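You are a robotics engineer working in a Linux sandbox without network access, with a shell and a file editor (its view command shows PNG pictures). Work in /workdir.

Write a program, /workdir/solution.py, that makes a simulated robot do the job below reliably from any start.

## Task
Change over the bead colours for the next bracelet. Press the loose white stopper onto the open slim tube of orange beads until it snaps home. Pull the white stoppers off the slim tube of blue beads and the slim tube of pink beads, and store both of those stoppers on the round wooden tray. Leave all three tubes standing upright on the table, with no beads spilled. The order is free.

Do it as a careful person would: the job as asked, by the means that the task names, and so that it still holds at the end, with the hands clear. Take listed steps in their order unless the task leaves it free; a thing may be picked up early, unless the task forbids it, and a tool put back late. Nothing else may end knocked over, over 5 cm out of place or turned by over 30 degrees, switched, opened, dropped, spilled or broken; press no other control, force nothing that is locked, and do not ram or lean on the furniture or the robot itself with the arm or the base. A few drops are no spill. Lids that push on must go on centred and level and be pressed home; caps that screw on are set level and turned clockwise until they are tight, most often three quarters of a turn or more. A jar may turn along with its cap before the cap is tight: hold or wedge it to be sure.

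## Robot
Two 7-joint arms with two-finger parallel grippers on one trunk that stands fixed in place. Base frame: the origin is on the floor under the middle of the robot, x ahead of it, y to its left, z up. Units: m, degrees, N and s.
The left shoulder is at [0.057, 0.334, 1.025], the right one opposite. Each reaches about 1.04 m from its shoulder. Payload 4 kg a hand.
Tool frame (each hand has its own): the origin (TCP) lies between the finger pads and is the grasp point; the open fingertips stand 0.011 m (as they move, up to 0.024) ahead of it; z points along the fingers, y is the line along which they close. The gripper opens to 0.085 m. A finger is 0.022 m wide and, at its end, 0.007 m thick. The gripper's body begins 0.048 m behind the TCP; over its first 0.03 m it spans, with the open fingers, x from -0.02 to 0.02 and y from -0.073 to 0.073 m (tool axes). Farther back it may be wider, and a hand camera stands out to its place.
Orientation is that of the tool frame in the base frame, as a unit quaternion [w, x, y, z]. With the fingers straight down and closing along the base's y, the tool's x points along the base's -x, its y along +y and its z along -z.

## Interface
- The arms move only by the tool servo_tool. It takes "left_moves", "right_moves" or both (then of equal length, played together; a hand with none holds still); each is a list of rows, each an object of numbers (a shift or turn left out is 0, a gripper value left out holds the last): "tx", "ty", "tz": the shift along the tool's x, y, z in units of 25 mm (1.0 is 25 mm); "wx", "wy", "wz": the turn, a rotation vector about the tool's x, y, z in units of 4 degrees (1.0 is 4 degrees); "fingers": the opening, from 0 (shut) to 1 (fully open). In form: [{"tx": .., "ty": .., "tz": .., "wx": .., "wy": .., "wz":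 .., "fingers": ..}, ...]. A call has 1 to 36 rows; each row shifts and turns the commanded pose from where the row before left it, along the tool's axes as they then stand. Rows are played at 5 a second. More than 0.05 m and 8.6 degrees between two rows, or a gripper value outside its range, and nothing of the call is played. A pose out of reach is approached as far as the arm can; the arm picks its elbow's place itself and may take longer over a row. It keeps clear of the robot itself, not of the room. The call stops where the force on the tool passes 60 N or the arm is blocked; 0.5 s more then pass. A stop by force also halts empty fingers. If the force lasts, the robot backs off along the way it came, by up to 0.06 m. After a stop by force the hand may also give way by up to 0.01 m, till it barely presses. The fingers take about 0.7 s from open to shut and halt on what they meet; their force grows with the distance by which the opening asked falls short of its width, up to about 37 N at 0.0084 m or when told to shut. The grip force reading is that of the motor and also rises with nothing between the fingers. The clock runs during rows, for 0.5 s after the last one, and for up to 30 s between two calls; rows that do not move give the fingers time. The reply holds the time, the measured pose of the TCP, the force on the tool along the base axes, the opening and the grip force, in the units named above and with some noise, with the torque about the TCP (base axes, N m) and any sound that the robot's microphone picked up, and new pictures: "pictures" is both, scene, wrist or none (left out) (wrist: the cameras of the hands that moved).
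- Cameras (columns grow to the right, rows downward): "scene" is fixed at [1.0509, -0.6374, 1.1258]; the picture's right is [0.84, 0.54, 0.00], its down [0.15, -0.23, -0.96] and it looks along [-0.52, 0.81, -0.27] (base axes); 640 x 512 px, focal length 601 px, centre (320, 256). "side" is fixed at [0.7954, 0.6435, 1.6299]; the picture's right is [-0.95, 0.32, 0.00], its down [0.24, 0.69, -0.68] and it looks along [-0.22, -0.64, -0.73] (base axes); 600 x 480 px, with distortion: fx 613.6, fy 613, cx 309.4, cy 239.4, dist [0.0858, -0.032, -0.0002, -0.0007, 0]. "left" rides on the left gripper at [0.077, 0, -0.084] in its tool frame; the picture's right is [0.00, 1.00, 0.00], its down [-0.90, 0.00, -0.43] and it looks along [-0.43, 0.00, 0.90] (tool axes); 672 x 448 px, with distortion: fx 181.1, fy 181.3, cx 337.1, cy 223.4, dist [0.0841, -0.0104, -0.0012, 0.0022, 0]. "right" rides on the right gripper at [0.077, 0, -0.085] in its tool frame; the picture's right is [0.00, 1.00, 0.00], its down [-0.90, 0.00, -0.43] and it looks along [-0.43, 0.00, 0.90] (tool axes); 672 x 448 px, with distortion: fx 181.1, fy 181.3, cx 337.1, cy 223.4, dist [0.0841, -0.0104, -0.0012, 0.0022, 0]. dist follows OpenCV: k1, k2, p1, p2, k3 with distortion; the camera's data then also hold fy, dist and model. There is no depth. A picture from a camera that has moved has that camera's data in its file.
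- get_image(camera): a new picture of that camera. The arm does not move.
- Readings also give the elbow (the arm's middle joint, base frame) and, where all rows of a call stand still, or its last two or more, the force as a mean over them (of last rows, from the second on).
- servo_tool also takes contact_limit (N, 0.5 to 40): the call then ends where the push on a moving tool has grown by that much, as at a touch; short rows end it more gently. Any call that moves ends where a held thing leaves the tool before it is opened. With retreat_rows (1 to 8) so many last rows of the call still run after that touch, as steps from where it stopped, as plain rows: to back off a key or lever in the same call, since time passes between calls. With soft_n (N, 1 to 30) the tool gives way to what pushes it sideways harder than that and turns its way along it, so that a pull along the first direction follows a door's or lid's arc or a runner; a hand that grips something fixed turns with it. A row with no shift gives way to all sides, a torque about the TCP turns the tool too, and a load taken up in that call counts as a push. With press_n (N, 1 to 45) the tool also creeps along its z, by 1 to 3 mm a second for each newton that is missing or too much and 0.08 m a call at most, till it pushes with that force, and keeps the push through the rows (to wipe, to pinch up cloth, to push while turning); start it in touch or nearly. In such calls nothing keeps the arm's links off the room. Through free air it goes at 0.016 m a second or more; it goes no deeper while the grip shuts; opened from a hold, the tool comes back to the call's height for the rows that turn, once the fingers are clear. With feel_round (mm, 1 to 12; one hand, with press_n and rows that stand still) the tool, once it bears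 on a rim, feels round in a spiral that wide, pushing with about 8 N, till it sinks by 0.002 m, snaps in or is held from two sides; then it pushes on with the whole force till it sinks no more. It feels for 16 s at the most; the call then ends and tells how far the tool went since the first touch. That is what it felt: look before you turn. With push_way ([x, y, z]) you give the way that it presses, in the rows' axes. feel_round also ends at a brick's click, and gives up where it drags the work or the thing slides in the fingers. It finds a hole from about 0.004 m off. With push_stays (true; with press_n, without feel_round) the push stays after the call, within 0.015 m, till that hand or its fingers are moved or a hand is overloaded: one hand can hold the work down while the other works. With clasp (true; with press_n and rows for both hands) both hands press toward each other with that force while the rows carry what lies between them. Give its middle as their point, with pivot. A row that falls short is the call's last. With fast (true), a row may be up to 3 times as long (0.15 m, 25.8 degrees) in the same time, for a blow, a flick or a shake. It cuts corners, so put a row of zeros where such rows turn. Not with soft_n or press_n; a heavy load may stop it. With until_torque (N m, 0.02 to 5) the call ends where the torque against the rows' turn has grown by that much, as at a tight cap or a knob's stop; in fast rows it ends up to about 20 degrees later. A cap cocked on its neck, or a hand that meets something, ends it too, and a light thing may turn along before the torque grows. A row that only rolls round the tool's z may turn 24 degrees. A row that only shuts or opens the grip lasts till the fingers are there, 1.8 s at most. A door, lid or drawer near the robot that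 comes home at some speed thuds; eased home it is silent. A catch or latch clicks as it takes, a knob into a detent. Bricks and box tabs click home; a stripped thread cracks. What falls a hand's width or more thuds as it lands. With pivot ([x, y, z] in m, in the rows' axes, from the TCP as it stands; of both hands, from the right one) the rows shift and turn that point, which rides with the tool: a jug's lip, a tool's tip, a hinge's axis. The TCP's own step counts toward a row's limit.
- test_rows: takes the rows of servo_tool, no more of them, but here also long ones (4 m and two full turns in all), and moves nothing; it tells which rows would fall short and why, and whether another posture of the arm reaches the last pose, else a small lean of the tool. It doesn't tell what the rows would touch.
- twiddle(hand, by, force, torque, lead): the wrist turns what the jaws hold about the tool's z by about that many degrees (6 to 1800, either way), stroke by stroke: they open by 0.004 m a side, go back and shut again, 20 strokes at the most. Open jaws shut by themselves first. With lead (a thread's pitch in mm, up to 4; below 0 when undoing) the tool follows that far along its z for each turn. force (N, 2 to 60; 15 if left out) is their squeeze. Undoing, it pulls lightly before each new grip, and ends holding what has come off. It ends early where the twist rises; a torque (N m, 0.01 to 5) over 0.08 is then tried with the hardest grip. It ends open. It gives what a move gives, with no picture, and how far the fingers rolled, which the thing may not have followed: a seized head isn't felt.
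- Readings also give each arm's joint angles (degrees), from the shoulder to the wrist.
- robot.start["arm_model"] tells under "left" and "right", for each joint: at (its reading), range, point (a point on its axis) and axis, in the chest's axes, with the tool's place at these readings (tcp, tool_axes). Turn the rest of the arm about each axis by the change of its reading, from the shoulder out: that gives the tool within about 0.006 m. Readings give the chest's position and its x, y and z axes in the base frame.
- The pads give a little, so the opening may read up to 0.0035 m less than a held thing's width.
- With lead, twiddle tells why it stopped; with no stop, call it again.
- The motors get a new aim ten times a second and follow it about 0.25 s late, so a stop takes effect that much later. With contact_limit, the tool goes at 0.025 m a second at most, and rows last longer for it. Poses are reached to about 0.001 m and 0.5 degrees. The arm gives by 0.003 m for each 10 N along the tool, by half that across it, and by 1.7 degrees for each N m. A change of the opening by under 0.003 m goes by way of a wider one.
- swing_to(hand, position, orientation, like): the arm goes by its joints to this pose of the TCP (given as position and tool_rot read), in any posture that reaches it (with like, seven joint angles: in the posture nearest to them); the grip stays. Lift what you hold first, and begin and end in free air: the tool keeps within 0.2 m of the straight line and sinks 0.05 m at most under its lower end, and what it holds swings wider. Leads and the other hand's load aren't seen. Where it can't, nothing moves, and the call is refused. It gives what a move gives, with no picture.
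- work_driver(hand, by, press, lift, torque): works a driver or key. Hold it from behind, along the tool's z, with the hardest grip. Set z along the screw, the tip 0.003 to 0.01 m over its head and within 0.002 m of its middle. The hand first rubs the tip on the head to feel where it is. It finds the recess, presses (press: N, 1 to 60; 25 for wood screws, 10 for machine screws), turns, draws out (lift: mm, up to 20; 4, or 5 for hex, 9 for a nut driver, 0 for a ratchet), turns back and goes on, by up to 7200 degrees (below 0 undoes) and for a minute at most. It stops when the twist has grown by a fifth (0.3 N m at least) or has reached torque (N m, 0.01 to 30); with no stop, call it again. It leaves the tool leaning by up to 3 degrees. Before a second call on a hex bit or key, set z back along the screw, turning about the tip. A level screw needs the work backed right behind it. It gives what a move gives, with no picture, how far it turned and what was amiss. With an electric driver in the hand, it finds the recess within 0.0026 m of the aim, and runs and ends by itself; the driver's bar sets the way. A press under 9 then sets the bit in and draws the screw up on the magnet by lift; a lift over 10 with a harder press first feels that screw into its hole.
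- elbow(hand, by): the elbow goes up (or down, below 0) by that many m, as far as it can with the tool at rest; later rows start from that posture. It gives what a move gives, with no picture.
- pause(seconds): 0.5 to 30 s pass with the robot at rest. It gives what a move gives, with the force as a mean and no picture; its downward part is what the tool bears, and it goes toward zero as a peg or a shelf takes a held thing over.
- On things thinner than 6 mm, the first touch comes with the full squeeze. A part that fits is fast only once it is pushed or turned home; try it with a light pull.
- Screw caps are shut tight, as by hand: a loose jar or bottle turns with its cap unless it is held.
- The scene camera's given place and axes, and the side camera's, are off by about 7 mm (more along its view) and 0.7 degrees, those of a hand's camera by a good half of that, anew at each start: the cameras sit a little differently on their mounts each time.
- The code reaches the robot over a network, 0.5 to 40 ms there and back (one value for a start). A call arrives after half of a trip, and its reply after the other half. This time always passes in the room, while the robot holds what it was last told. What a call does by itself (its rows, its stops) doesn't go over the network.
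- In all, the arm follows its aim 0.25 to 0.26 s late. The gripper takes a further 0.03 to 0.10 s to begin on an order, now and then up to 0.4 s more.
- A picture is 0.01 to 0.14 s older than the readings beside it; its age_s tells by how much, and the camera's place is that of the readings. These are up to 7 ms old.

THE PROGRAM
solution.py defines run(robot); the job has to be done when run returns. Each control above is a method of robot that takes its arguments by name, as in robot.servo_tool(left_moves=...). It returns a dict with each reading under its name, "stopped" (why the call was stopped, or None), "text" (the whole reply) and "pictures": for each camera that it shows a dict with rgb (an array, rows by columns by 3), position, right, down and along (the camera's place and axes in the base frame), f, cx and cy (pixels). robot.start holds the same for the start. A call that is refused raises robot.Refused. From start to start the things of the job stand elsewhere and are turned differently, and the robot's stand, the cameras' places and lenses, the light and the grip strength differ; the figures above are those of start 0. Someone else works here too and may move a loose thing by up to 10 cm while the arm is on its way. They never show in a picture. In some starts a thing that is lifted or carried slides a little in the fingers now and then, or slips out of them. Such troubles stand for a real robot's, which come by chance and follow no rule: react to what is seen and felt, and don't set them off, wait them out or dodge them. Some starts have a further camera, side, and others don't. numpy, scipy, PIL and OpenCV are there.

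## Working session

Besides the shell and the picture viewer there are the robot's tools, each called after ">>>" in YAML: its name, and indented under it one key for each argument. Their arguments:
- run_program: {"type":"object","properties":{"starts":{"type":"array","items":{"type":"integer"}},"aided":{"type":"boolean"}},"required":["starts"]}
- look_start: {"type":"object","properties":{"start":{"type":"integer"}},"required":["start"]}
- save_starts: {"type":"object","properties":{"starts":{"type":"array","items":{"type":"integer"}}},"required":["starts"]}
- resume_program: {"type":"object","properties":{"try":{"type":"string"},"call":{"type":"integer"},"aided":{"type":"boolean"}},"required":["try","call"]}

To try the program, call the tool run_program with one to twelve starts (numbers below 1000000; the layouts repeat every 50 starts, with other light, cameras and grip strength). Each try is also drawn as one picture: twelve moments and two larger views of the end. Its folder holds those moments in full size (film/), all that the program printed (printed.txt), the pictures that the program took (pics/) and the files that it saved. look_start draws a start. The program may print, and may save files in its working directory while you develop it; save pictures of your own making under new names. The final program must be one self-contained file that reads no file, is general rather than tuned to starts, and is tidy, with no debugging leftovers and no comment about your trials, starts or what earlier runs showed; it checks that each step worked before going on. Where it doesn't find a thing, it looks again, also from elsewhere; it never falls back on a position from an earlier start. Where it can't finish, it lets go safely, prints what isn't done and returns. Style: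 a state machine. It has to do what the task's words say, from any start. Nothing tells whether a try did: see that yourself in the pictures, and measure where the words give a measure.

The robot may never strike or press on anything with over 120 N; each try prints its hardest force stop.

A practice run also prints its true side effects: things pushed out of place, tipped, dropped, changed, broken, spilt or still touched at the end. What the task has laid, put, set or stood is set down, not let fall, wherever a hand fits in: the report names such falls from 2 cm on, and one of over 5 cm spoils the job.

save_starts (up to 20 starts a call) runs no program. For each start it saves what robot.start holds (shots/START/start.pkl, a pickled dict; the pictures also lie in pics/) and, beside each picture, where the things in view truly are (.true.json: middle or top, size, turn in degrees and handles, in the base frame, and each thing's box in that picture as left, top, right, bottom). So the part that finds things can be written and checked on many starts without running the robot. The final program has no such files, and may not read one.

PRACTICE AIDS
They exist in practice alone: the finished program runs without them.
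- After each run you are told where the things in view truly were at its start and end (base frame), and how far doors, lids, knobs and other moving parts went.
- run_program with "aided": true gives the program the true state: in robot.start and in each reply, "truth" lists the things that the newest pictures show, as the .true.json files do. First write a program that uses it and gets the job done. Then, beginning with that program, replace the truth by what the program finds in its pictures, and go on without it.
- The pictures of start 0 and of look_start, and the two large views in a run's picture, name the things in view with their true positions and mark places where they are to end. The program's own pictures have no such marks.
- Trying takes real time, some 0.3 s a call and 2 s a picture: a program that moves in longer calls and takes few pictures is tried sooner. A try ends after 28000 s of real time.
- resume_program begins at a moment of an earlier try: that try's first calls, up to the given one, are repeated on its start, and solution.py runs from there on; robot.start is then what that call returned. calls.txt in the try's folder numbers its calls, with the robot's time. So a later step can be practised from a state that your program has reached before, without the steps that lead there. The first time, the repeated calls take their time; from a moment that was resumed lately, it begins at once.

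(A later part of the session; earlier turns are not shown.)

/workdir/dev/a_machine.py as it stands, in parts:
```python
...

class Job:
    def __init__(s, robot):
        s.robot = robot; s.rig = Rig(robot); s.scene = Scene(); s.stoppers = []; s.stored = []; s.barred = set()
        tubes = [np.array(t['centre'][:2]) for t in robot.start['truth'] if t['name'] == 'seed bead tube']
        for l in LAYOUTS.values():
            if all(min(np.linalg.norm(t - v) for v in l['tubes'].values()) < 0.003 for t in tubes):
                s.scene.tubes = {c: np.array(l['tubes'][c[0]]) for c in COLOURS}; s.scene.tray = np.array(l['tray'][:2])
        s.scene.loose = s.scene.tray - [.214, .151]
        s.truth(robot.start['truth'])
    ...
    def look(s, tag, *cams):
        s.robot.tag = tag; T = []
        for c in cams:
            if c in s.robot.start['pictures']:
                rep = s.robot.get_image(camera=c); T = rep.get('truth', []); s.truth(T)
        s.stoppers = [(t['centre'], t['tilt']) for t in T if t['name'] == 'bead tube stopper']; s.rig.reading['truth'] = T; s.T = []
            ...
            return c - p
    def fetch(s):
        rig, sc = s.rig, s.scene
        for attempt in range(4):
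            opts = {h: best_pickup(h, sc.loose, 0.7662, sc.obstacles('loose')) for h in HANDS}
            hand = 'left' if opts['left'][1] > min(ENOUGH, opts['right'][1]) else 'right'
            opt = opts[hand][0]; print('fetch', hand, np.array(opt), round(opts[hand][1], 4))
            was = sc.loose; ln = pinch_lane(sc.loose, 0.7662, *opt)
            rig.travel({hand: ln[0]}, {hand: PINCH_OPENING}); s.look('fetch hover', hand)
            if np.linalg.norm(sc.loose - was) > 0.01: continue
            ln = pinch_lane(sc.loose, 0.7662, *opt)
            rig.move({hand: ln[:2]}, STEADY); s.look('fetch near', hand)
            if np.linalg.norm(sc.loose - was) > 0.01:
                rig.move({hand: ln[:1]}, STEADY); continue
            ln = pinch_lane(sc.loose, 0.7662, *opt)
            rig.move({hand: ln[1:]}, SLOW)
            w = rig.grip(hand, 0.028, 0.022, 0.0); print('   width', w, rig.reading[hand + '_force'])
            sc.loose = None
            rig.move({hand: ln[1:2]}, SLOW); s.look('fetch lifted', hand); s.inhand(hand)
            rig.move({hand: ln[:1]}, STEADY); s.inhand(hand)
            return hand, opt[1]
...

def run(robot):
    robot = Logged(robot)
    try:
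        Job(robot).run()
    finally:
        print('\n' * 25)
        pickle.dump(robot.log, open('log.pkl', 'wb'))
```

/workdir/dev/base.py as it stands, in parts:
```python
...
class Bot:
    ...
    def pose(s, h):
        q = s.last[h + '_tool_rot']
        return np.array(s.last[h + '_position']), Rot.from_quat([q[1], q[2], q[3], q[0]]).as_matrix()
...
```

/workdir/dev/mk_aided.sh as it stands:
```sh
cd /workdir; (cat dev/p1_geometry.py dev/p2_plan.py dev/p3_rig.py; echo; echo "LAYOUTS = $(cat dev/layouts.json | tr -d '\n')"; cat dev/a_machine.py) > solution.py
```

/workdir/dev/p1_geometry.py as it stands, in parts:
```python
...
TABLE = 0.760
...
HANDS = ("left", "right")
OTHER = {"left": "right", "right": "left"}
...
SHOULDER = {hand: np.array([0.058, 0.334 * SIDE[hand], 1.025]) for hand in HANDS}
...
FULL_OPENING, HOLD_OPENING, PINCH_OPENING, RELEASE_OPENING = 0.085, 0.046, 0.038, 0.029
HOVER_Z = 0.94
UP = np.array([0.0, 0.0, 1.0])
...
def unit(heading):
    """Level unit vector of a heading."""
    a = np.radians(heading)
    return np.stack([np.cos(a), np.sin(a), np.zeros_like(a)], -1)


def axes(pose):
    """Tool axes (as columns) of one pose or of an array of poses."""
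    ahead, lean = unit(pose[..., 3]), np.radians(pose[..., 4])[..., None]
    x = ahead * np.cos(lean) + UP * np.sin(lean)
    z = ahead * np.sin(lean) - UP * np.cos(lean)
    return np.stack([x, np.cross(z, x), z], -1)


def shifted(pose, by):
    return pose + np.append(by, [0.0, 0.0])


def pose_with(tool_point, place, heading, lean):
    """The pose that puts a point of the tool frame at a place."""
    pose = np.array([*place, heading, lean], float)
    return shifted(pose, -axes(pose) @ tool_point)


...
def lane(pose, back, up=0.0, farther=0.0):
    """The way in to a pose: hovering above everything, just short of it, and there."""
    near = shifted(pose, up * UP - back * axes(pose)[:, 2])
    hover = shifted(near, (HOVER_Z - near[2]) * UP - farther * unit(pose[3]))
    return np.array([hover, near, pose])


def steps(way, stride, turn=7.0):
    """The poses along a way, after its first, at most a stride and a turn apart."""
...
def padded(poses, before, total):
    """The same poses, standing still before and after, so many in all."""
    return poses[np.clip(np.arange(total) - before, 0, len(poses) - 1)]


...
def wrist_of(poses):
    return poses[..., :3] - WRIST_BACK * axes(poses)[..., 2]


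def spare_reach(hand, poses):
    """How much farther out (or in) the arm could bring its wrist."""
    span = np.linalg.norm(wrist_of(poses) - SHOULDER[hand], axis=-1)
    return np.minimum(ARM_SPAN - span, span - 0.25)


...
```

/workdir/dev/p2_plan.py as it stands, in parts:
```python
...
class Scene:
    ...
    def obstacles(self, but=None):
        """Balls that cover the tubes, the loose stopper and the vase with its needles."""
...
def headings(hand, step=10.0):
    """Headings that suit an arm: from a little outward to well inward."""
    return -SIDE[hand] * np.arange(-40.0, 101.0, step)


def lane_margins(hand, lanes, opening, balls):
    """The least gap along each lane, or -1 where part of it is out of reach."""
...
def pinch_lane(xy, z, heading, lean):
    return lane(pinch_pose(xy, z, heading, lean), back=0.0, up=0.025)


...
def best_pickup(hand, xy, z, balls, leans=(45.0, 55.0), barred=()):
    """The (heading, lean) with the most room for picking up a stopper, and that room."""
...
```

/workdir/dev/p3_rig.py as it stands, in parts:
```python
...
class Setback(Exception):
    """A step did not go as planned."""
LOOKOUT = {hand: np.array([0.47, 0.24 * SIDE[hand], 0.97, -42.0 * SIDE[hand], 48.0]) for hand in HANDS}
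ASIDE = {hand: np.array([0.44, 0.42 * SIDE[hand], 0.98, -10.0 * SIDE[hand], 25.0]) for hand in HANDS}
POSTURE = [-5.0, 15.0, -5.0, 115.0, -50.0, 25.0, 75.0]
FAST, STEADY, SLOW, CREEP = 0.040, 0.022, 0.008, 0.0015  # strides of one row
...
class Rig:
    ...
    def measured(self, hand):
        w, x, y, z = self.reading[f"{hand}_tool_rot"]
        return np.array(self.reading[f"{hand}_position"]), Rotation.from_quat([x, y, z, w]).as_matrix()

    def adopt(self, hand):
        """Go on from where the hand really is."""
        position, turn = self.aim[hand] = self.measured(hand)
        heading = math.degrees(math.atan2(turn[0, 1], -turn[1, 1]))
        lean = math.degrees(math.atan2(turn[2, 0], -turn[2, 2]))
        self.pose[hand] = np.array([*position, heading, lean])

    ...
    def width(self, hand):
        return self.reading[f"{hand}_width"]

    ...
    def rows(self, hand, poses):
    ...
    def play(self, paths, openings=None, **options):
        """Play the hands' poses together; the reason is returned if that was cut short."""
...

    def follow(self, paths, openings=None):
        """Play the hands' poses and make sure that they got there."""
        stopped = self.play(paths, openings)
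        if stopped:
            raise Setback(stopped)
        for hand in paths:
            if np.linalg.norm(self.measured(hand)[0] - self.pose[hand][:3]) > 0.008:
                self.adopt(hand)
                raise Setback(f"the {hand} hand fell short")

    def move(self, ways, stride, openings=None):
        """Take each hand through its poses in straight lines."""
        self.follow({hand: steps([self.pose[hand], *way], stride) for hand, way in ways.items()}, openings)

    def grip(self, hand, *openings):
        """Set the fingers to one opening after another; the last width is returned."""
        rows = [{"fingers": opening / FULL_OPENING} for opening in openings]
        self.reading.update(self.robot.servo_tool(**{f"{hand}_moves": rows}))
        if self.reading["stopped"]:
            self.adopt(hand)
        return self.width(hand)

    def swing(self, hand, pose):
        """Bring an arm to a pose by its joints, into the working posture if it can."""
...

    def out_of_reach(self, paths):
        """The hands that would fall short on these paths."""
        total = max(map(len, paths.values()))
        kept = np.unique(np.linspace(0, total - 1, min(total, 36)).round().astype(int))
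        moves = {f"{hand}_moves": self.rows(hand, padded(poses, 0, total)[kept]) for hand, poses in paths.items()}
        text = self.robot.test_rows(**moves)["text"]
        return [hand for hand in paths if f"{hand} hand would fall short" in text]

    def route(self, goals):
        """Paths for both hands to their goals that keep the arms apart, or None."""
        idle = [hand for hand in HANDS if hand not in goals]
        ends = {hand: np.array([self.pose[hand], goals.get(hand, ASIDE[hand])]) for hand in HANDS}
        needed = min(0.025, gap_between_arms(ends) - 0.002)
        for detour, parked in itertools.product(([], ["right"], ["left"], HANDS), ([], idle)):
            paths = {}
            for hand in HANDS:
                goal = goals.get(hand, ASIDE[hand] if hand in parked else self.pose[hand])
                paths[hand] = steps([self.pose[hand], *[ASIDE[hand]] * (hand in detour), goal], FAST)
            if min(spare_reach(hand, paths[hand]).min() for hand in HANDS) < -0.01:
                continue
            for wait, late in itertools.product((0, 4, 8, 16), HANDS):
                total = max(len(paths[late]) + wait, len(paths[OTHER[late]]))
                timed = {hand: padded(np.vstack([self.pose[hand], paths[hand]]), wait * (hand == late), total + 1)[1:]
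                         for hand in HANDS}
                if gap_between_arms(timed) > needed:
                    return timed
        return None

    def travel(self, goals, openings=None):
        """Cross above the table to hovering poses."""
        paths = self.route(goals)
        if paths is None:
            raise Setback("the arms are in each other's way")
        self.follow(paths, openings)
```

View /workdir/dev/m1.png

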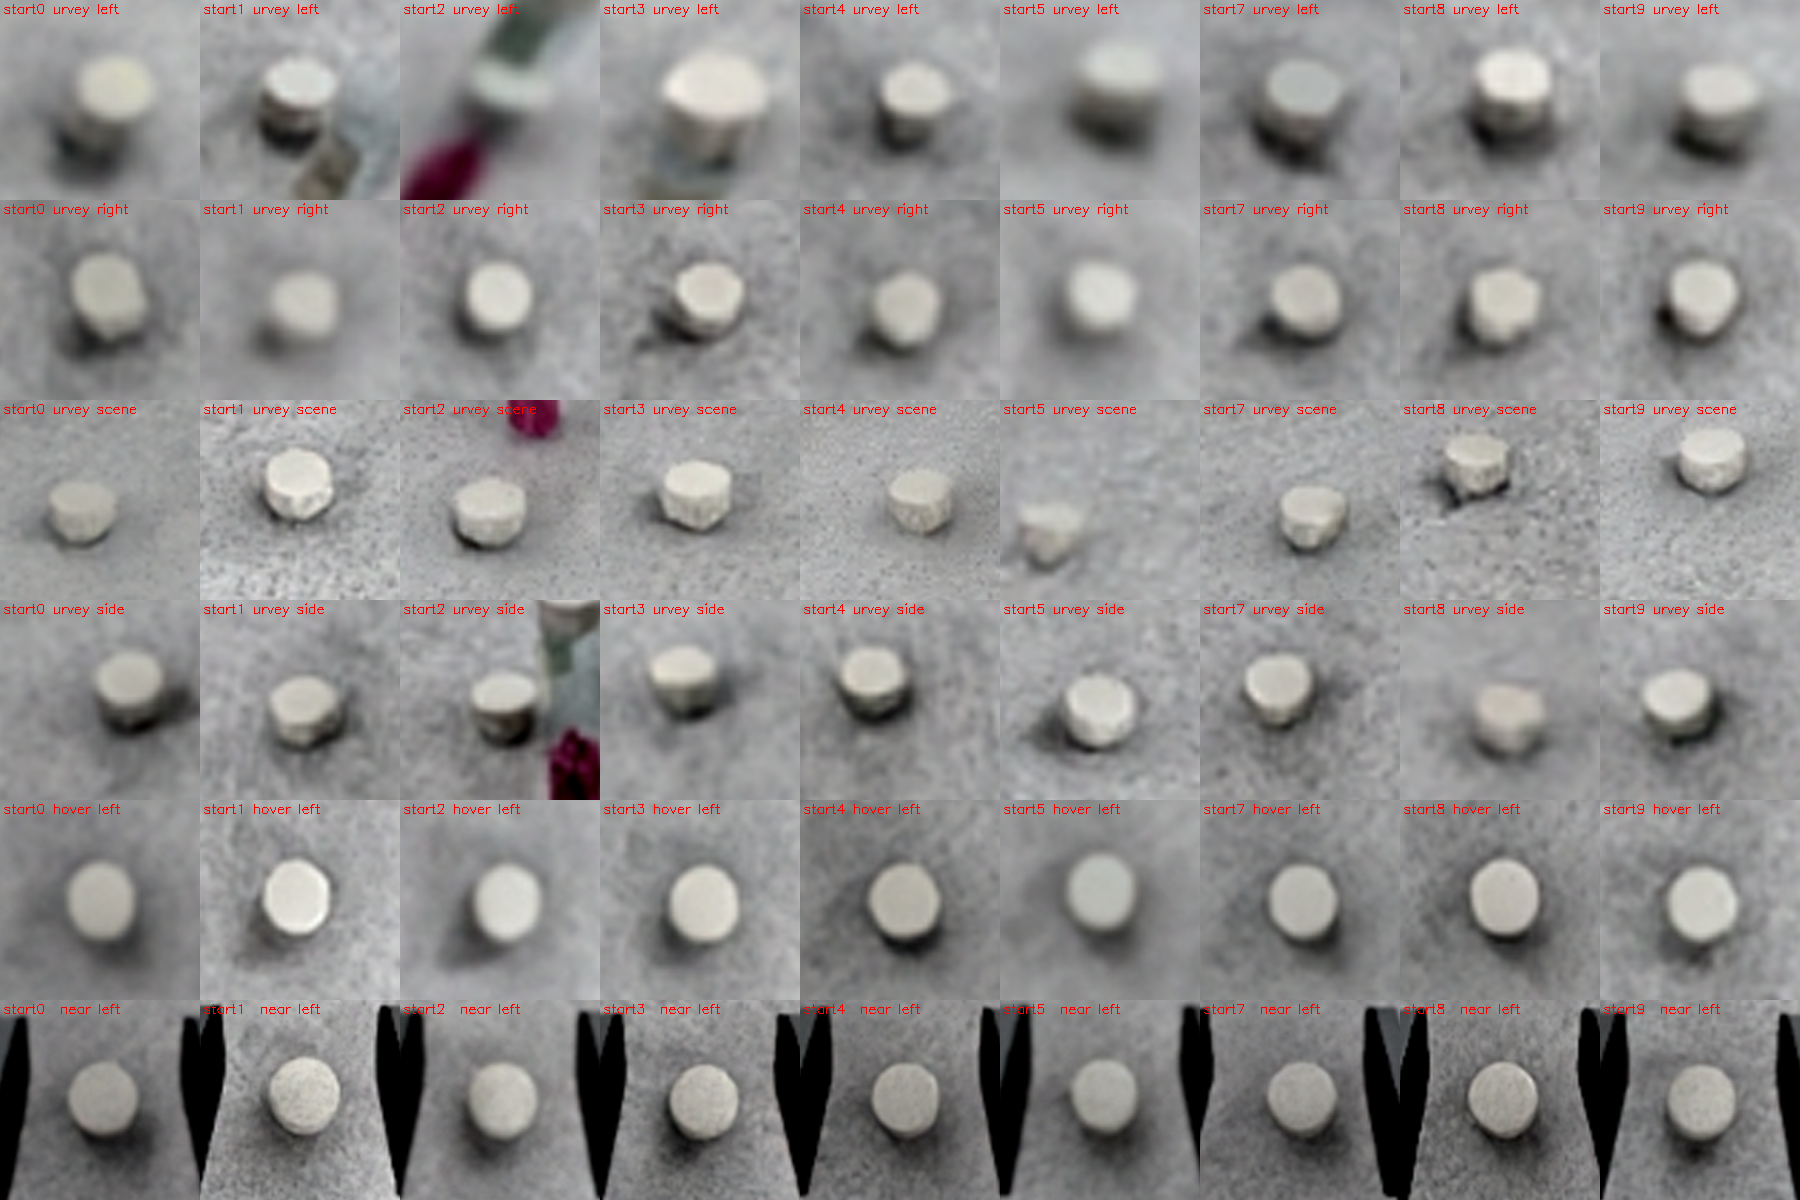

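```bash
cd /workdir; python3 - <<'EOF'
s=open('dev/p3_rig.py').read()
s=s.replace("POSTURE = [-5.0, 15.0, -5.0, 115.0, -50.0, 25.0, 75.0]","POSTURE = [-30.0, 35.0, -40.0, 110.0, 0.0, 0.0, 0.0]")
a=s.index("    def follow(self"); b=s.index("    def move(self")
s=s[:a]+'''    def follow(self, paths, openings=None):
        """Play the hands' poses and make sure that they got there."""
        for tolerance in (0.003, 0.003, 0.008):
            stopped = self.play(paths, openings)
            if stopped:
                raise Setback(stopped)
            goals = {hand: poses[-1] for hand, poses in paths.items()
                     if np.linalg.norm(self.measured(hand)[0] - poses[-1, :3]) > tolerance}
            if not goals:
                return
            for hand in goals:
                self.adopt(hand)
            paths, openings = {hand: steps([self.pose[hand], goal], SLOW) for hand, goal in goals.items()}, None
        raise Setback("an arm fell short")

'''+s[b:]
a=s.index("    def out_of_reach(self"); b=s.index("    def route(self")
s=s[:a]+'''    def out_of_reach(self, paths, ways):
        """The hands that could not take their paths and then go through their ways with some roll to spare."""
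        moves = {}
        for hand in HANDS:
            kept = np.linspace(0, len(paths[hand]) - 1, 14).round().astype(int)
            onward = np.vstack([paths[hand][-1:], *ways.get(hand, [])])
            rolls = [{"wz": 3.0 * (hand in ways)}, {"wz": -6.0 * (hand in ways)}]
            poses = np.vstack([paths[hand][kept], padded(onward, 0, 1 + max(map(len, ways.values())))])
            moves[f"{hand}_moves"] = self.rows(hand, poses) + rolls
        text = self.robot.test_rows(**moves)["text"]
        return [hand for hand in HANDS if f"{hand} hand would fall short" in text]

'''+s[b:]
s+='''
    def unwind(self, hand, goal):
        """Swing an arm, high above the table, into a fresh posture over a goal."""
        def lofted(pose):
            inward = SHOULDER[hand][:2] - wrist_of(pose)[:2]
            pull = np.clip(0.07 - spare_reach(hand, pose), 0, 0.07) / np.linalg.norm(inward)
            return shifted(pose, [*(pull * inward), HOVER_Z + 0.08 - pose[2]])

        self.travel({OTHER[hand]: ASIDE[OTHER[hand]]})
        self.play({hand: steps([self.pose[hand], lofted(self.pose[hand])], FAST)})
        self.swing(hand, lofted(goal))

    def go_over(self, ways, openings=None):
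        """Bring hands to the tops of their ways, if they can go through them and back; else name those that can't."""
        goals = {hand: way[0] for hand, way in ways.items()}
        there_and_back = {hand: np.vstack([way[1:], way[-2::-1]]) for hand, way in ways.items()}
        for may_unwind in (True, False):
            paths = self.route(goals)
            if paths is None:
                return list(ways)
            short = self.out_of_reach(paths, there_and_back)
            if not short:
                self.follow(paths, openings)
                break
            for hand in short * may_unwind:
                self.unwind(hand, goals.get(hand, ASIDE[hand]))
        return short
'''
open('dev/p3_rig.py','w').write(s)
s=open('dev/a_machine.py').read()
head=s[:s.index("class Job:")]; tail=s[s.index("def run(robot):"):]
open('dev/a_head.py','w').write(head); 
body=s[s.index("class Job:"):s.index("    def fetch(s):")]
open('dev/e4.py','w').write(head+body+'''
    def stopper(s):
        c, tilt = min([(t['centre'], t['tilt']) for t in s.rig.reading['truth'] if t['name'] == 'bead tube stopper' and t['centre'][2] < 0.8], key=lambda t: t[0][2])
        return np.array(c), tilt
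    def inspect(s, tag, hand):
        rig, sc = s.rig, s.scene
        rig.travel(LOOKOUT); s.look(tag + ' survey', 'scene', 'side', 'left', 'right')
        c, tilt = s.stopper(); print('state', tag, rig.reading['time_s'], c, tilt)
        opt, room = best_pickup(hand, c[:2], 0.7662, sc.obstacles('loose'))
        ln = pinch_lane(c[:2], 0.7662, *opt)
        print('   over', rig.go_over({hand: ln}, {hand: PINCH_OPENING}), np.array(rig.reading[hand + '_joint angles']))
        s.look(tag + ' hover', hand)
        rig.move({hand: ln[1:2]}, STEADY); s.look(tag + ' near', hand)
        rig.move({hand: ln[:1]}, STEADY)
    def turn(s, hand, heading, a, b, phi, tilt_to, put_heading=None):
        rig, sc = s.rig, s.scene
        c, tilt = s.stopper(); t = math.radians(tilt)
        H = c + 0.0025 * (UP * math.cos(t) + unit(phi) * math.sin(t))
        def low(pose): return min((pose[:3] + axes(pose) @ [x, 0, 0.024])[2] for x in (-.011, .011))
        g = np.array([-0.006, 0, 0.022])
        pick = pose_with(g, H, heading, a); pick[2] += max(0, TABLE + 0.002 - low(pick))
        g = axes(pick).T @ (H - pick[:3]); t = math.radians(tilt_to)
        rest = max(0.0095 * math.cos(t) + 0.0055 * math.sin(t), 0.0045 * abs(math.cos(t)) + 0.010 * math.sin(t))
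        put = pose_with(g, [*H[:2], TABLE + rest + 0.0007], heading if put_heading is None else put_heading, b); put[2] += max(0, TABLE + 0.002 - low(put))
        A, B = lane(pick, 0, 0.025), lane(put, 0, 0.025)
        room = lane_margins(hand, [A, B], PINCH_OPENING, sc.obstacles('loose'))
        print('turn', rig.reading['time_s'], heading, a, b, room)
        if room.min() < 0.006: raise Setback('no room')
        short = rig.go_over({hand: np.vstack([A, B[1:]])}, {hand: PINCH_OPENING}); print('   over', short, np.array(rig.reading[hand + '_joint angles']))
        if short: raise Setback('short')
        rig.move({hand: A[1:2]}, STEADY); rig.move({hand: A[2:]}, SLOW)
        w = rig.grip(hand, 0.028, 0.022, 0.0)
        rig.move({hand: [A[1], B[1]]}, SLOW); w2 = rig.width(hand)
        rig.move({hand: [shifted(put, 0.004 * UP)]}, SLOW); rig.move({hand: [put]}, CREEP)
        print('   widths', w, w2, rig.reading[hand + '_force'], s.stopper())
        rig.grip(hand, 0.024, 0.030, PINCH_OPENING)
        rig.move({hand: B[1:2]}, SLOW); rig.move({hand: B[:1]}, STEADY)
    def run(s):
        rig = s.rig
        for hand in HANDS: print('swing', rig.swing(hand, LOOKOUT[hand]), rig.reading['time_s'], rig.reading[hand + '_joint angles'])
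        s.look('survey', 'left', 'right')
        xy = s.scene.loose; best = (-1,)
        for hand in HANDS:
            for h in headings(hand):
                room = lane_margins(hand, [pinch_lane(xy, .763, h, l) for l in (55., 8., -20.)], PINCH_OPENING, s.scene.obstacles('loose')).min()
                best = max(best, (min(room, 0.03) + 1e-4 * ((h * 7 + xy[0] * 1000 + s.scene.tubes['blue'][0] * 1000) % 13), hand, h))
        room, hand, h = best; print(best)
        try:
            s.turn(hand, h, 55., 8., h, 47); s.inspect('tilt %d' % h, hand)
            s.turn(hand, h, 55., 12., h, 90); s.inspect('side %d' % h, hand)
            s.turn(hand, h, 55., -20., h, 165); s.inspect('down 0', hand)
            s.turn(hand, h, 55., -20., h, 105); s.inspect('side %d' % (h + 180), hand)
            s.turn(hand, h, 55., 10., h + 180, 45); s.inspect('tilt %d' % (h + 180), hand)
            s.turn(hand, h, 55., 8., h + 180, 0); s.inspect('up 0', hand)
        except Setback as e:
            print('SETBACK', e); s.look('final', 'left', 'right', 'scene')

'''+tail)
EOF
(cat dev/p1_geometry.py dev/p2_plan.py dev/p3_rig.py; echo; echo "LAYOUTS = $(cat dev/layouts.json | tr -d '\n')"; sed "s/print('\\\\n' \* 25)/print('.' * 3000)/" dev/e4.py) > solution.py; tail -9 solution.py; python3 -c "import solution"
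```

```text
            print('SETBACK', e); s.look('final', 'left', 'right', 'scene')

def run(robot):
    robot = Logged(robot)
    try:
        Job(robot).run()
    finally:
        print('.' * 3000)
        pickle.dump(robot.log, open('log.pkl', 'wb'))
```

>>> run_program:
  starts: [10,13,14,15,16,17,19,21]
  aided: true

```text
start 10: the program ran to its end; ended at 190 s after 151 calls; force stops 0; side effects: none; picture: runs/008_start10/film.png
truly, at the start (base frame, m): seed bead tube middle [0.857, -0.21, 0.8], turned -39.0 degrees; seed bead tube middle [0.672, -0.038, 0.8], turned 48.0 degrees; round wooden tray middle [0.834, 0.031, 0.766], turned -150.0 degrees; seed bead tube middle [0.687, 0.173, 0.8], turned -169.0 degrees; bead tube stopper middle [0.687, 0.173, 0.842], turned -169.0 degrees; bead tube stopper middle [0.672, -0.038, 0.842], turned 48.0 degrees; bead tube stopper middle [0.62, -0.12, 0.767], turned -90.0 degrees
truly, at the end (base frame, m): seed bead tube middle [0.857, -0.21, 0.8], turned -39.0 degrees; seed bead tube middle [0.672, -0.038, 0.8], turned 48.0 degrees; round wooden tray middle [0.834, 0.031, 0.766], turned -150.0 degrees; seed bead tube middle [0.687, 0.173, 0.8], turned -169.0 degrees; bead tube stopper middle [0.606, -0.167, 0.767], turned -7.0 degrees; bead tube stopper middle [0.672, -0.038, 0.842], turned 48.0 degrees; bead tube stopper middle [0.687, 0.173, 0.842], turned -169.0 degrees; long beading needle middle [0.802, 0.013, 0.827], turned -152.0 degrees; long beading needle middle [0.801, 0.014, 0.826], turned -153.0 degrees; long beading needle middle [0.802, 0.014, 0.826], turned -153.0 degrees; long beading needle middle [0.805, 0.012, 0.827], turned -153.0 degrees; small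 flowered vase middle [0.799, 0.003, 0.789], turned -150.0 degrees; glue tube cap middle [0.778, 0.041, 0.77], turned -48.0 degrees; glue tube cap middle [0.795, 0.035, 0.77], turned -48.0 degrees; small glue tube middle [0.807, 0.066, 0.771], turned -48.0 degrees; small glue tube middle [0.823, 0.06, 0.769], turned -48.0 degrees
truly, parts that move: tool drawer slides from 0 (shut) to 320 (open) mm: 0 at the start, 0 to 0 on the way, 0 at the end
.........................................................................................................................................................................................................................................................................................................................................................................................................................................................................................................................................................................................................................................................................................................................................................................................................................................................................................................................................................................................................................................................................................................................................................................................................................................................................................................................................................................................................................................................................................................................................................................................................................................................................................................................................................................................................................................................................................................................................................................................................................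..........................................................................................................................................................................................................................................................................................................................................................................................................................................................................................................................................................................

start 13: the program ran to its end; ended at 72 s after 54 calls; force stops 0; side effects: none; picture: runs/008_start13/film.png
truly, at the start (base frame, m): seed bead tube middle [0.665, -0.158, 0.8], turned 12.0 degrees; seed bead tube middle [0.853, 0.236, 0.8], turned -60.0 degrees; round wooden tray middle [0.884, 0.081, 0.766], turned -150.0 degrees; seed bead tube middle [0.743, 0.066, 0.8], turned 76.0 degrees; bead tube stopper middle [0.67, -0.07, 0.767], turned -90.0 degrees; bead tube stopper middle [0.743, 0.066, 0.842], turned 76.0 degrees
truly, at the end (base frame, m): seed bead tube middle [0.665, -0.158, 0.8], turned 12.0 degrees; seed bead tube middle [0.853, 0.236, 0.8], turned -60.0 degrees; round wooden tray middle [0.884, 0.081, 0.766], turned -150.0 degrees; seed bead tube middle [0.743, 0.066, 0.8], turned 76.0 degrees; bead tube stopper middle [0.67, -0.072, 0.77], turned -85.0 degrees; bead tube stopper middle [0.743, 0.066, 0.842], turned 76.0 degrees; long beading needle middle [0.851, 0.064, 0.826], turned -153.0 degrees; long beading needle middle [0.852, 0.063, 0.827], turned -152.0 degrees; long beading needle middle [0.852, 0.064, 0.826], turned -153.0 degrees; long beading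 needle middle [0.855, 0.062, 0.827], turned -153.0 degrees; small flowered vase middle [0.849, 0.053, 0.789], turned -150.0 degrees; glue tube cap middle [0.828, 0.091, 0.77], turned -48.0 degrees; glue tube cap middle [0.845, 0.085, 0.77], turned -48.0 degrees; small glue tube middle [0.857, 0.116, 0.771], turned -48.0 degrees; small glue tube middle [0.873, 0.11, 0.769], turned -48.0 degrees; gold and rainbow bead strand middle [0.987, -0.074, 0.762]
truly, parts that move: tool drawer slides from 0 (shut) to 320 (open) mm: 0 at the start, 0 to 0 on the way, 0 at the end
...........................................................................................................................................................................................................................................................................................................................................................................................................................................................................................................................................................................................................................................................................................................................................................................................................................................................................................................................................................................................................................................................................................................................................................................................................................................................................................................................................................................................................................................................................................................................................................................................................................................................................................................................................................................................................................................................................................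........................................................................................................................................................................................................................................................................................................................................................................................................................................................................................................................................................................................................................................................................................................

start 14: the program ran to its end; ended at 14 s after 7 calls; force stops 0; side effects: none; picture: runs/008_start14/film.png
truly, at the start (base frame, m): seed bead tube middle [0.566, -0.123, 0.8], turned -149.0 degrees; seed bead tube middle [0.689, -0.237, 0.8], turned -23.0 degrees; round wooden tray middle [0.884, 0.031, 0.766], turned -150.0 degrees; seed bead tube middle [0.753, 0.104, 0.8], turned -119.0 degrees; bead tube stopper middle [0.689, -0.237, 0.842], turned -23.0 degrees; bead tube stopper middle [0.67, -0.12, 0.767], turned -90.0 degrees; bead tube stopper middle [0.753, 0.104, 0.842], turned -119.0 degrees
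truly, at the end (base frame, m): seed bead tube middle [0.566, -0.123, 0.8], turned -149.0 degrees; seed bead tube middle [0.689, -0.237, 0.8], turned -23.0 degrees; round wooden tray middle [0.884, 0.031, 0.766], turned -150.0 degrees; seed bead tube middle [0.753, 0.104, 0.8], turned -119.0 degrees; bead tube stopper middle [0.689, -0.237, 0.842], turned -23.0 degrees; bead tube stopper middle [0.67, -0.12, 0.767], turned -90.0 degrees; bead tube stopper middle [0.753, 0.104, 0.842], turned -119.0 degrees; tool drawer middle [0.739, 0.32, 0.641], slid to 0.0 (shut 0.0, open 0.32); resin pendant middle [0.853, 0.306, 0.763], turned -60.0 degrees
truly, parts that move: tool drawer slides from 0 (shut) to 320 (open) mm: 0 at the start, 0 to 0 on the way, 0 at the end
....................................................................................................................................................................................................................................................................................................................................................................................................................................................................................................................................................................................................................................................................................................................................................................................................................................................................................................................................................................................................................................................................................................................................................................................................................................................................................................................................................................................................................................................................................................................................................................................................................................................................................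...............................................................................................................................................................................................................................................................................................................................................................................................................................................................................................................................................................................................................................................................................................................................................................................................................................................................................................................

start 15: the program ran to its end; ended at 54 s after 35 calls; force stops 0; side effects: none; picture: runs/008_start15/film.png
truly, at the start (base frame, m): seed bead tube middle [0.558, -0.249, 0.8], turned 11.0 degrees; seed bead tube middle [0.572, 0.107, 0.8], turned 122.0 degrees; round wooden tray middle [0.834, 0.031, 0.766], turned -150.0 degrees; seed bead tube middle [0.556, 0.173, 0.8], turned -77.0 degrees; bead tube stopper middle [0.556, 0.173, 0.842], turned -77.0 degrees; bead tube stopper middle [0.572, 0.107, 0.842], turned 122.0 degrees; bead tube stopper middle [0.62, -0.12, 0.767], turned -90.0 degrees
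truly, at the end (base frame, m): seed bead tube middle [0.558, -0.249, 0.8], turned 11.0 degrees; seed bead tube middle [0.572, 0.107, 0.8], turned 122.0 degrees; round wooden tray middle [0.834, 0.031, 0.766], turned -150.0 degrees; seed bead tube middle [0.556, 0.173, 0.8], turned -77.0 degrees; bead tube stopper middle [0.607, -0.113, 0.767], turned -78.0 degrees; bead tube stopper middle [0.556, 0.173, 0.842], turned -77.0 degrees; bead tube stopper middle [0.572, 0.107, 0.842], turned 122.0 degrees; small flowered vase middle [0.799, 0.003, 0.789], turned -150.0 degrees; long beading needle middle [0.801, 0.014, 0.826], turned -153.0 degrees; long beading needle middle [0.802, 0.014, 0.826], turned -153.0 degrees; long beading needle middle [0.802, 0.013, 0.827], turned -152.0 degrees; long beading needle middle [0.805, 0.012, 0.827], turned -153.0 degrees; glue tube cap middle [0.778, 0.041, 0.77], turned -48.0 degrees; glue tube cap middle [0.795, 0.035, 0.77], turned -48.0 degrees; small glue tube middle [0.807, 0.066, 0.771], turned -48.0 degrees; small glue tube middle [0.823, 0.06, 0.769], turned -48.0 degrees
truly, parts that move: tool drawer slides from 0 (shut) to 320 (open) mm: 0 at the start, 0 to 0 on the way, 0 at the end
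................................................................................................................................................................................................................................................................................................................................................................................................................................................................................................................................................................................................................................................................................................................................................................................................................................................................................................................................................................................................................................................................................................................................................................................................................................................................................................................................................................................................................................................................................................................................................................................................................................................................................................................................................................................................................................................................................................................................................................................................................................................................................................................................................................................................................................................................................................................................................................................................................................................................................................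...................................................................................................

start 16: the program ran to its end; ended at 62 s after 38 calls; force stops 0; side effects: none; picture: runs/008_start16/film.png
truly, at the start (base frame, m): seed bead tube middle [0.8, -0.049, 0.8], turned 64.0 degrees; seed bead tube middle [0.582, 0.237, 0.8], turned 27.0 degrees; round wooden tray middle [0.884, 0.081, 0.766], turned -150.0 degrees; seed bead tube middle [0.643, 0.415, 0.8], turned -2.0 degrees; bead tube stopper middle [0.643, 0.415, 0.842], turned -2.0 degrees; bead tube stopper middle [0.582, 0.237, 0.842], turned 27.0 degrees
truly, at the end (base frame, m): seed bead tube middle [0.8, -0.049, 0.8], turned 64.0 degrees; seed bead tube middle [0.582, 0.237, 0.8], turned 27.0 degrees; round wooden tray middle [0.884, 0.081, 0.766], turned -150.0 degrees; seed bead tube middle [0.643, 0.415, 0.8], turned -2.0 degrees; bead tube stopper middle [0.683, -0.073, 0.767], turned -97.0 degrees; bead tube stopper middle [0.582, 0.237, 0.842], turned 27.0 degrees; small flowered vase middle [0.849, 0.053, 0.789], turned -150.0 degrees; long beading needle middle [0.851, 0.064, 0.826], turned -153.0 degrees; glue tube cap middle [0.828, 0.091, 0.77], turned -48.0 degrees; long beading needle middle [0.852, 0.063, 0.827], turned -152.0 degrees; long beading needle middle [0.855, 0.062, 0.827], turned -153.0 degrees; glue tube cap middle [0.845, 0.085, 0.77], turned -48.0 degrees; small glue tube middle [0.857, 0.116, 0.771], turned -48.0 degrees; small glue tube middle [0.873, 0.11, 0.769], turned -48.0 degrees; bead tube stopper middle [0.643, 0.415, 0.842], turned -2.0 degrees; gold and rainbow bead strand middle [0.987, -0.074, 0.762]
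truly, parts that move: tool drawer slides from 0 (shut) to 320 (open) mm: 0 at the start, 0 to 0 on the way, 0 at the end
.....................................................................................................................................................................................................................................................................................................................................................................................................................................................................................................................................................................................................................................................................................................................................................................................................................................................................................................................................................................................................................................................................................................................................................................................................................................................................................................................................................................................................................................................................................................................................................................................................................................................................................................................................................................................................................................................................................................................................................................................................................................................................................................................................................................................................................................................................................................................................................................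..............................................................................................................................................................................................................................

start 17: the program ran to its end; ended at 178 s after 149 calls; force stops 0; side effects: none; picture: runs/008_start17/film.png
truly, at the start (base frame, m): seed bead tube middle [0.823, -0.146, 0.8], turned 67.0 degrees; seed bead tube middle [0.685, -0.106, 0.8], turned 133.0 degrees; round wooden tray middle [0.784, 0.081, 0.766], turned -150.0 degrees; seed bead tube middle [0.473, 0.201, 0.8], turned -93.0 degrees; bead tube stopper middle [0.473, 0.201, 0.842], turned -93.0 degrees; long beading needle middle [0.751, 0.064, 0.826], turned -153.0 degrees; long beading needle middle [0.752, 0.064, 0.826], turned -153.0 degrees; long beading needle middle [0.752, 0.063, 0.827], turned -152.0 degrees; long beading needle middle [0.755, 0.062, 0.827], turned -153.0 degrees; glue tube cap middle [0.728, 0.091, 0.77], turned -48.0 degrees; bead tube stopper middle [0.685, -0.106, 0.842], turned 133.0 degrees; bead tube stopper middle [0.57, -0.07, 0.767], turned -90.0 degrees; small glue tube middle [0.757, 0.116, 0.771], turned -48.0 degrees; glue tube cap middle [0.745, 0.085, 0.77], turned -48.0 degrees; small flowered vase middle [0.749, 0.053, 0.789], turned -150.0 degrees; small glue tube middle [0.773, 0.11, 0.769], turned -48.0 degrees
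truly, at the end (base frame, m): seed bead tube middle [0.823, -0.146, 0.8], turned 67.0 degrees; seed bead tube middle [0.685, -0.106, 0.8], turned 133.0 degrees; round wooden tray middle [0.784, 0.081, 0.766], turned -150.0 degrees; seed bead tube middle [0.473, 0.201, 0.8], turned -93.0 degrees; bead tube stopper middle [0.473, 0.201, 0.842], turned -93.0 degrees; bead tube stopper middle [0.685, -0.106, 0.842], turned 133.0 degrees; bead tube stopper middle [0.573, -0.067, 0.767], turned -93.0 degrees; long beading needle middle [0.751, 0.064, 0.826], turned -153.0 degrees; long beading needle middle [0.752, 0.063, 0.827], turned -152.0 degrees; long beading needle middle [0.752, 0.064, 0.826], turned -153.0 degrees; long beading needle middle [0.755, 0.062, 0.827], turned -153.0 degrees; small flowered vase middle [0.749, 0.053, 0.789], turned -150.0 degrees; glue tube cap middle [0.728, 0.091, 0.77], turned -48.0 degrees; glue tube cap middle [0.745, 0.085, 0.77], turned -48.0 degrees; small glue tube middle [0.757, 0.116, 0.771], turned -48.0 degrees; small glue tube middle [0.773, 0.11, 0.769], turned -48.0 degrees
.........................................................................................................................................................................................................................................................................................................................................................................................................................................................................................................................................................................................................................................................................................................................................................................................................................................................................................................................................................................................................................................................................................................................................................................................................................................................................................................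..........................................................................................................................................................................................................................................................................................................................................................................................................................................................................................................................................................................................................................................................................................................................................................................................................................................................................................................................................................................................................................................................................................................................................................................................................................................................................................

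start 19: the program ran to its end; ended at 72 s after 53 calls; force stops 0; side effects: none; picture: runs/008_start19/film.png
truly, at the start (base frame, m): seed bead tube middle [0.609, -0.212, 0.8], turned 147.0 degrees; seed bead tube middle [0.635, -0.118, 0.8], turned -168.0 degrees; round wooden tray middle [0.834, 0.081, 0.766], turned -150.0 degrees; seed bead tube middle [0.755, 0.23, 0.8], turned -160.0 degrees; bead tube stopper middle [0.635, -0.118, 0.842], turned -168.0 degrees; bead tube stopper middle [0.62, -0.07, 0.767], turned -90.0 degrees; bead tube stopper middle [0.755, 0.23, 0.842], turned -160.0 degrees; polished cabochon stone middle [0.775, -0.42, 0.765], turned -90.0 degrees
truly, at the end (base frame, m): seed bead tube middle [0.609, -0.212, 0.8], turned 147.0 degrees; seed bead tube middle [0.635, -0.118, 0.8], turned -168.0 degrees; round wooden tray middle [0.834, 0.081, 0.766], turned -150.0 degrees; seed bead tube middle [0.755, 0.23, 0.8], turned -160.0 degrees; bead tube stopper middle [0.635, -0.118, 0.842], turned -168.0 degrees; bead tube stopper middle [0.618, -0.068, 0.77], turned -130.0 degrees; long beading needle middle [0.801, 0.064, 0.826], turned -153.0 degrees; long beading needle middle [0.802, 0.063, 0.827], turned -152.0 degrees; long beading needle middle [0.802, 0.064, 0.826], turned -153.0 degrees; long beading needle middle [0.805, 0.062, 0.827], turned -153.0 degrees; small flowered vase middle [0.799, 0.053, 0.789], turned -150.0 degrees; glue tube cap middle [0.778, 0.091, 0.77], turned -48.0 degrees; glue tube cap middle [0.795, 0.085, 0.77], turned -48.0 degrees; bead tube stopper middle [0.755, 0.23, 0.842], turned -160.0 degrees; small glue tube middle [0.807, 0.116, 0.771], turned -48.0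 degrees; small glue tube middle [0.823, 0.11, 0.769], turned -48.0 degrees
truly, parts that move: tool drawer slides from 0 (shut) to 320 (open) mm: 0 at the start, 0 to 0 on the way, 0 at the end
.........................................................................................................................................................................................................................................................................................................................................................................................................................................................................................................................................................................................................................................................................................................................................................................................................................................................................................................................................................................................................................................................................................................................................................................................................................................................................................................................................................................................................................................................................................................................................................................................................................................................................................................................................................................................................................................................................................................................................................................................................................................................................................................................................................................................................................................................................................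..........................................................................................................................................................................................................................................................................................................

start 21: the program ran to its end; ended at 181 s after 138 calls; force stops 0; side effects: none; picture: runs/008_start21/film.png
truly, at the start (base frame, m): seed bead tube middle [0.78, -0.231, 0.8], turned -89.0 degrees; seed bead tube middle [0.617, 0.031, 0.8], turned 99.0 degrees; round wooden tray middle [0.784, -0.019, 0.766], turned -150.0 degrees; seed bead tube middle [0.659, 0.204, 0.8], turned -169.0 degrees; bead tube stopper middle [0.617, 0.031, 0.842], turned 99.0 degrees; bead tube stopper middle [0.659, 0.204, 0.842], turned -169.0 degrees; round medallion blank middle [0.72, -0.605, 0.762], turned -90.0 degrees
truly, at the end (base frame, m): seed bead tube middle [0.78, -0.231, 0.8], turned -89.0 degrees; seed bead tube middle [0.617, 0.031, 0.8], turned 99.0 degrees; round wooden tray middle [0.784, -0.019, 0.766], turned -150.0 degrees; seed bead tube middle [0.659, 0.204, 0.8], turned -169.0 degrees; bead tube stopper middle [0.574, -0.17, 0.767], turned -73.0 degrees; bead tube stopper middle [0.659, 0.204, 0.842], turned -169.0 degrees; bead tube stopper middle [0.617, 0.031, 0.842], turned 99.0 degrees; long beading needle middle [0.751, -0.036, 0.826], turned -153.0 degrees; long beading needle middle [0.752, -0.037, 0.827], turned -152.0 degrees; long beading needle middle [0.752, -0.036, 0.826], turned -153.0 degrees; long beading needle middle [0.755, -0.038, 0.827], turned -153.0 degrees; small flowered vase middle [0.749, -0.047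, 0.789], turned -150.0 degrees; glue tube cap middle [0.728, -0.009, 0.77], turned -48.0 degrees; glue tube cap middle [0.745, -0.015, 0.77], turned -48.0 degrees; small glue tube middle [0.757, 0.016, 0.771], turned -48.0 degrees; small glue tube middle [0.773, 0.01, 0.769], turned -48.0 degrees
truly, parts that move: tool drawer slides from 0 (shut) to 320 (open) mm: 0 at the start, 0 to 0 on the way, 0 at the end; round nose pliers handle turns from 0 (shut) to 13 (open) degrees: -0 at the start, -0 to -0 on the way, -0 at the end
..................................................................................................................................................................................................................................................................................................................................................................................................................................................................................................................................................................................................................................................................................................................................................................................................................................................................................................................................................................................................................................................................................................................................................................................................................................................................................................................................................................................................................................................................................................................................................................................................................................................................................................................................................................................................................................................................................................................................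.................................................................................................................................................................................................................................................................................................................................................................................................................................................................................................................................................................................................................................................................
```

```bash
cd /workdir; for s in 10 13 14 15 16 17 19 21; do echo "== $s"; grep -v '^\.\.\.' runs/008_start$s/printed.txt | sed 's/np.float64//g; s/array//g' | grep -v "over \[\] " | cut -c1-200; done
```

```text
== 10
swing True 7.1 [-73.3, 34.2, -81.5, 134.7, 21.6, 2.6, 25.8]
swing True 14.2 [-73.2, 34.5, -81.3, 134.4, 18.9, 2.9, 28.9]
((0.02223080153325604), 'right', (-30.0))
turn 14.2 -30.0 55.0 8.0 [0.0464 0.0243]
   widths 0.0198 0.0198 [0.8, 0.5, 0.5] (([ 0.619, -0.119,  0.771]), 47)
state tilt -30 36.1 [ 0.618 -0.12   0.769] 48
turn 41.4 -30.0 55.0 12.0 [0.0471 0.0255]
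   widths 0.0206 0.0206 [0.3, 0.4, 0.1] (([ 0.617, -0.119,  0.77 ]), 90)
state side -30 63.0 [ 0.617 -0.12   0.77 ] 94
turn 68.3 -30.0 55.0 -20.0 [0.0476 0.027 ]
   widths 0.0199 0.0199 [0.7, -0.2, -0.7] (([ 0.618, -0.121,  0.772]), 168)
state down 0 92.8 [ 0.619 -0.122  0.767] 180
turn 101.2 -30.0 55.0 -20.0 [0.0481 0.0284]
   widths 0.02 0.02 [0.4, 0.4, 0.6] (([ 0.622, -0.124,  0.772]), 105)
   MOVED loose 123.6 [ 0.619 -0.122] [0.624, -0.125, 0.77] 94
state side 150 123.6 [ 0.624 -0.125  0.77 ] 94
turn 130.4 -30.0 55.0 10.0 [0.046  0.0265]
   widths 0.0196 0.0196 [-0.5, -0.9, -0.6] (([ 0.624, -0.124,  0.772]), 49)
state tilt 150 152.3 [ 0.625 -0.125  0.769] 47
turn 158.4 -30.0 55.0 8.0 [0.0446 0.0254]
   widths 0.0003 0.0003 [0.8, -0.4, -1.7] (([ 0.606, -0.167,  0.767]), 180)
   MOVED loose 182.9 [ 0.625 -0.125] [0.606, -0.167, 0.767] 180
state up 0 182.9 [ 0.606 -0.167  0.767] 180
== 13
swing True 10.2 [-73.3, 34.4, -81.4, 134.7, 23.2, 2.6, 24.5]
swing True 17.1 [-73.1, 34.4, -81.1, 134.9, 19.8, 2.1, 28.2]
((-0.9988), 'right', (20.0))
turn 17.1 20.0 55.0 8.0 [0.0126 0.012 ]
   widths 0.0196 0.0196 [0.2, 0.5, -0.6] (([ 0.669, -0.071,  0.769]), 47)
state tilt 20 37.4 [ 0.67  -0.073  0.769] 48
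turn 44.6 20.0 55.0 12.0 [0.0097 0.0066]
   widths 0.0214 0.0214 [-0.2, -0.5, 0.5] (([ 0.669, -0.072,  0.771]), 90)
state side 20 64.1 [ 0.67  -0.072  0.77 ] 94
turn 72.3 20.0 55.0 -20.0 [ 0.0101 -1.    ]
SETBACK no room
== 14
swing True 6.9 [-73.3, 34.7, -81.2, 135.0, 20.6, 2.0, 27.6]
swing True 13.7 [-73.4, 34.7, -81.5, 134.9, 25.6, 2.3, 22.3]
((-0.0325227977305441), 'right', (100.0))
turn 13.7 100.0 55.0 8.0 [-0.0321  0.0304]
SETBACK no room
== 15
swing True 7.2 [-73.2, 34.6, -81.4, 134.8, 25.3, 2.4, 22.3]
swing True 14.0 [-73.1, 34.4, -81.2, 134.9, 22.0, 2.2, 25.5]
((0.030199999999999998), 'right', (-40.0))
turn 14.0 -40.0 55.0 8.0 [0.0991 0.0676]
   widths 0.0193 0.0193 [0.7, 0.5, 0.7] (([ 0.618, -0.119,  0.769]), 47)
state tilt -40 35.7 [ 0.618 -0.12   0.769] 48
turn 42.6 -40.0 55.0 12.0 [0.0977 0.0687]
   tilt -40 near 53.9 ['stopped in row 10 (right hand): the held thing left the tool; the comm']
SETBACK stopped in row 10 (right hand): the held thing left the tool; the commanded pose is now the measured one
   MOVED loose 53.9 [ 0.618 -0.12 ] [0.607, -0.113, 0.767] 1
== 16
swing True 10.7 [-73.2, 34.4, -81.4, 134.9, 25.5, 2.3, 22.2]
swing True 19.3 [-73.3, 34.6, -81.6, 134.8, 29.9, 2.5, 17.8]
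((-0.9988), 'right', (-10.0))
turn 19.3 -10.0 55.0 8.0 [0.1041 0.0513]
   widths 0.0196 0.0196 [-0.5, -1.1, -0.3] (([ 0.668, -0.071,  0.769]), 46)
state tilt -10 42.1 [ 0.668 -0.07   0.769] 48
turn 47.9 -10.0 55.0 12.0 [0.1042 0.0599]
   tilt -10 near 62.2 ['stopped in row 3 (right hand): the held thing left the tool; the comma']
SETBACK stopped in row 3 (right hand): the held thing left the tool; the commanded pose is now the measured one
   MOVED loose 62.2 [ 0.668 -0.07 ] [0.683, -0.073, 0.767] 180
== 17
swing True 6.9 [-73.3, 34.5, -81.4, 134.8, 21.1, 2.5, 26.4]
swing True 13.8 [-73.3, 34.7, -81.3, 134.9, 21.8, 2.2, 26.4]
((0.030799999999999998), 'right', (80.0))
turn 13.8 80.0 55.0 8.0 [0.0556 0.0441]
   widths 0.0194 0.0194 [-0.2, 0.0, 0.1] (([ 0.569, -0.072,  0.769]), 47)
state tilt 80 31.5 [ 0.569 -0.072  0.769] 48
turn 36.6 80.0 55.0 12.0 [0.0563 0.0444]
   widths 0.0201 0.0201 [0.6, 0.5, -0.2] (([ 0.569, -0.074,  0.771]), 91)
   MOVED loose 55.4 [ 0.569 -0.072] [0.569, -0.075, 0.77] 94
state side 80 55.4 [ 0.569 -0.075  0.77 ] 94
turn 63.5 80.0 55.0 -20.0 [0.0569 0.0528]
   widths 0.0202 0.0202 [-0.1, -0.7, -0.4] (([ 0.569, -0.073,  0.771]), 169)
   MOVED loose 84.4 [ 0.569 -0.075] [0.569, -0.072, 0.767] 180
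state down 0 84.4 [ 0.569 -0.072  0.767] 180
turn 89.9 80.0 55.0 -20.0 [0.0571 0.0553]
   widths 0.02 0.02 [-0.6, 0.8, 0.7] (([ 0.57 , -0.068,  0.773]), 105)
   MOVED loose 113.8 [ 0.569 -0.072] [0.571, -0.065, 0.77] 94
state side 260 113.8 [ 0.571 -0.065  0.77 ] 94
turn 122.0 80.0 55.0 10.0 [0.0543 0.0438]
   widths 0.0195 0.0195 [-0.5, 1.1, -0.4] (([ 0.572, -0.066,  0.769]), 49)
state tilt 260 143.2 [ 0.572 -0.066  0.769] 48
turn 149.8 80.0 55.0 8.0 [0.0534 0.0424]
   widths 0.0194 0.0194 [-0.1, 0.8, 2.2] (([ 0.574, -0.067,  0.767]), 3)
state up 0 169.9 [ 0.573 -0.067  0.767] 0
== 19
swing True 7.2 [-73.4, 34.4, -81.4, 134.9, 20.8, 2.1, 27.2]
swing True 13.9 [-73.2, 34.2, -81.3, 134.7, 19.0, 2.5, 28.5]
((-0.026826476013651145), 'right', (-40.0))
turn 13.9 -40.0 55.0 8.0 [0.0209 0.014 ]
   widths 0.0195 0.0195 [-0.5, 0.0, -0.2] (([ 0.62 , -0.07 ,  0.771]), 47)
state tilt -40 36.6 [ 0.62  -0.07   0.769] 48
turn 46.1 -40.0 55.0 12.0 [0.019  0.0127]
   widths 0.0203 0.0203 [-0.4, -0.7, 0.1] (([ 0.618, -0.069,  0.772]), 90)
state side -40 64.7 [ 0.618 -0.068  0.77 ] 94
turn 72.1 -40.0 55.0 -20.0 [ 0.0212 -0.0183]
SETBACK no room
== 21
swing True 7.0 [-73.2, 34.3, -81.2, 134.7, 18.2, 2.6, 29.3]
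swing True 15.1 [-73.3, 35.0, -81.5, 134.9, 31.2, 2.3, 16.8]
((0.0312), 'right', (-10.0))
turn 15.1 -10.0 55.0 8.0 [0.0904 0.115 ]
   widths 0.0196 0.0196 [0.0, 0.4, 0.4] (([ 0.568, -0.17 ,  0.77 ]), 47)
state tilt -10 35.3 [ 0.568 -0.17   0.769] 48
turn 40.4 -10.0 55.0 12.0 [0.0901 0.1237]
   widths 0.02 0.02 [-0.3, -0.2, 1.1] (([ 0.567, -0.17 ,  0.77 ]), 91)
state side -10 62.3 [ 0.567 -0.17   0.77 ] 94
turn 67.4 -10.0 55.0 -20.0 [0.0897 0.0652]
   widths 0.0204 0.0204 [0.7, 0.3, -0.7] (([ 0.568, -0.17 ,  0.772]), 170)
state down 0 91.3 [ 0.569 -0.17   0.767] 180
turn 96.2 -10.0 55.0 -20.0 [0.0896 0.0632]
   widths 0.0205 0.0205 [-0.4, -0.2, 0.3] (([ 0.571, -0.171,  0.772]), 105)
   MOVED loose 120.3 [ 0.569 -0.17 ] [0.576, -0.169, 0.77] 94
state side 170 120.3 [ 0.576 -0.169  0.77 ] 94
turn 126.8 -10.0 55.0 10.0 [0.094  0.1159]
   widths 0.0198 0.0198 [0.8, 0.6, 2.3] (([ 0.576, -0.17 ,  0.769]), 49)
state tilt 170 147.2 [ 0.576 -0.17   0.769] 48
turn 153.6 -10.0 55.0 8.0 [0.0938 0.1114]
   widths 0.0191 0.0191 [0.7, -0.4, -0.3] (([ 0.574, -0.17 ,  0.767]), 1)
state up 0 176.2 [ 0.574 -0.17   0.767] 0
```

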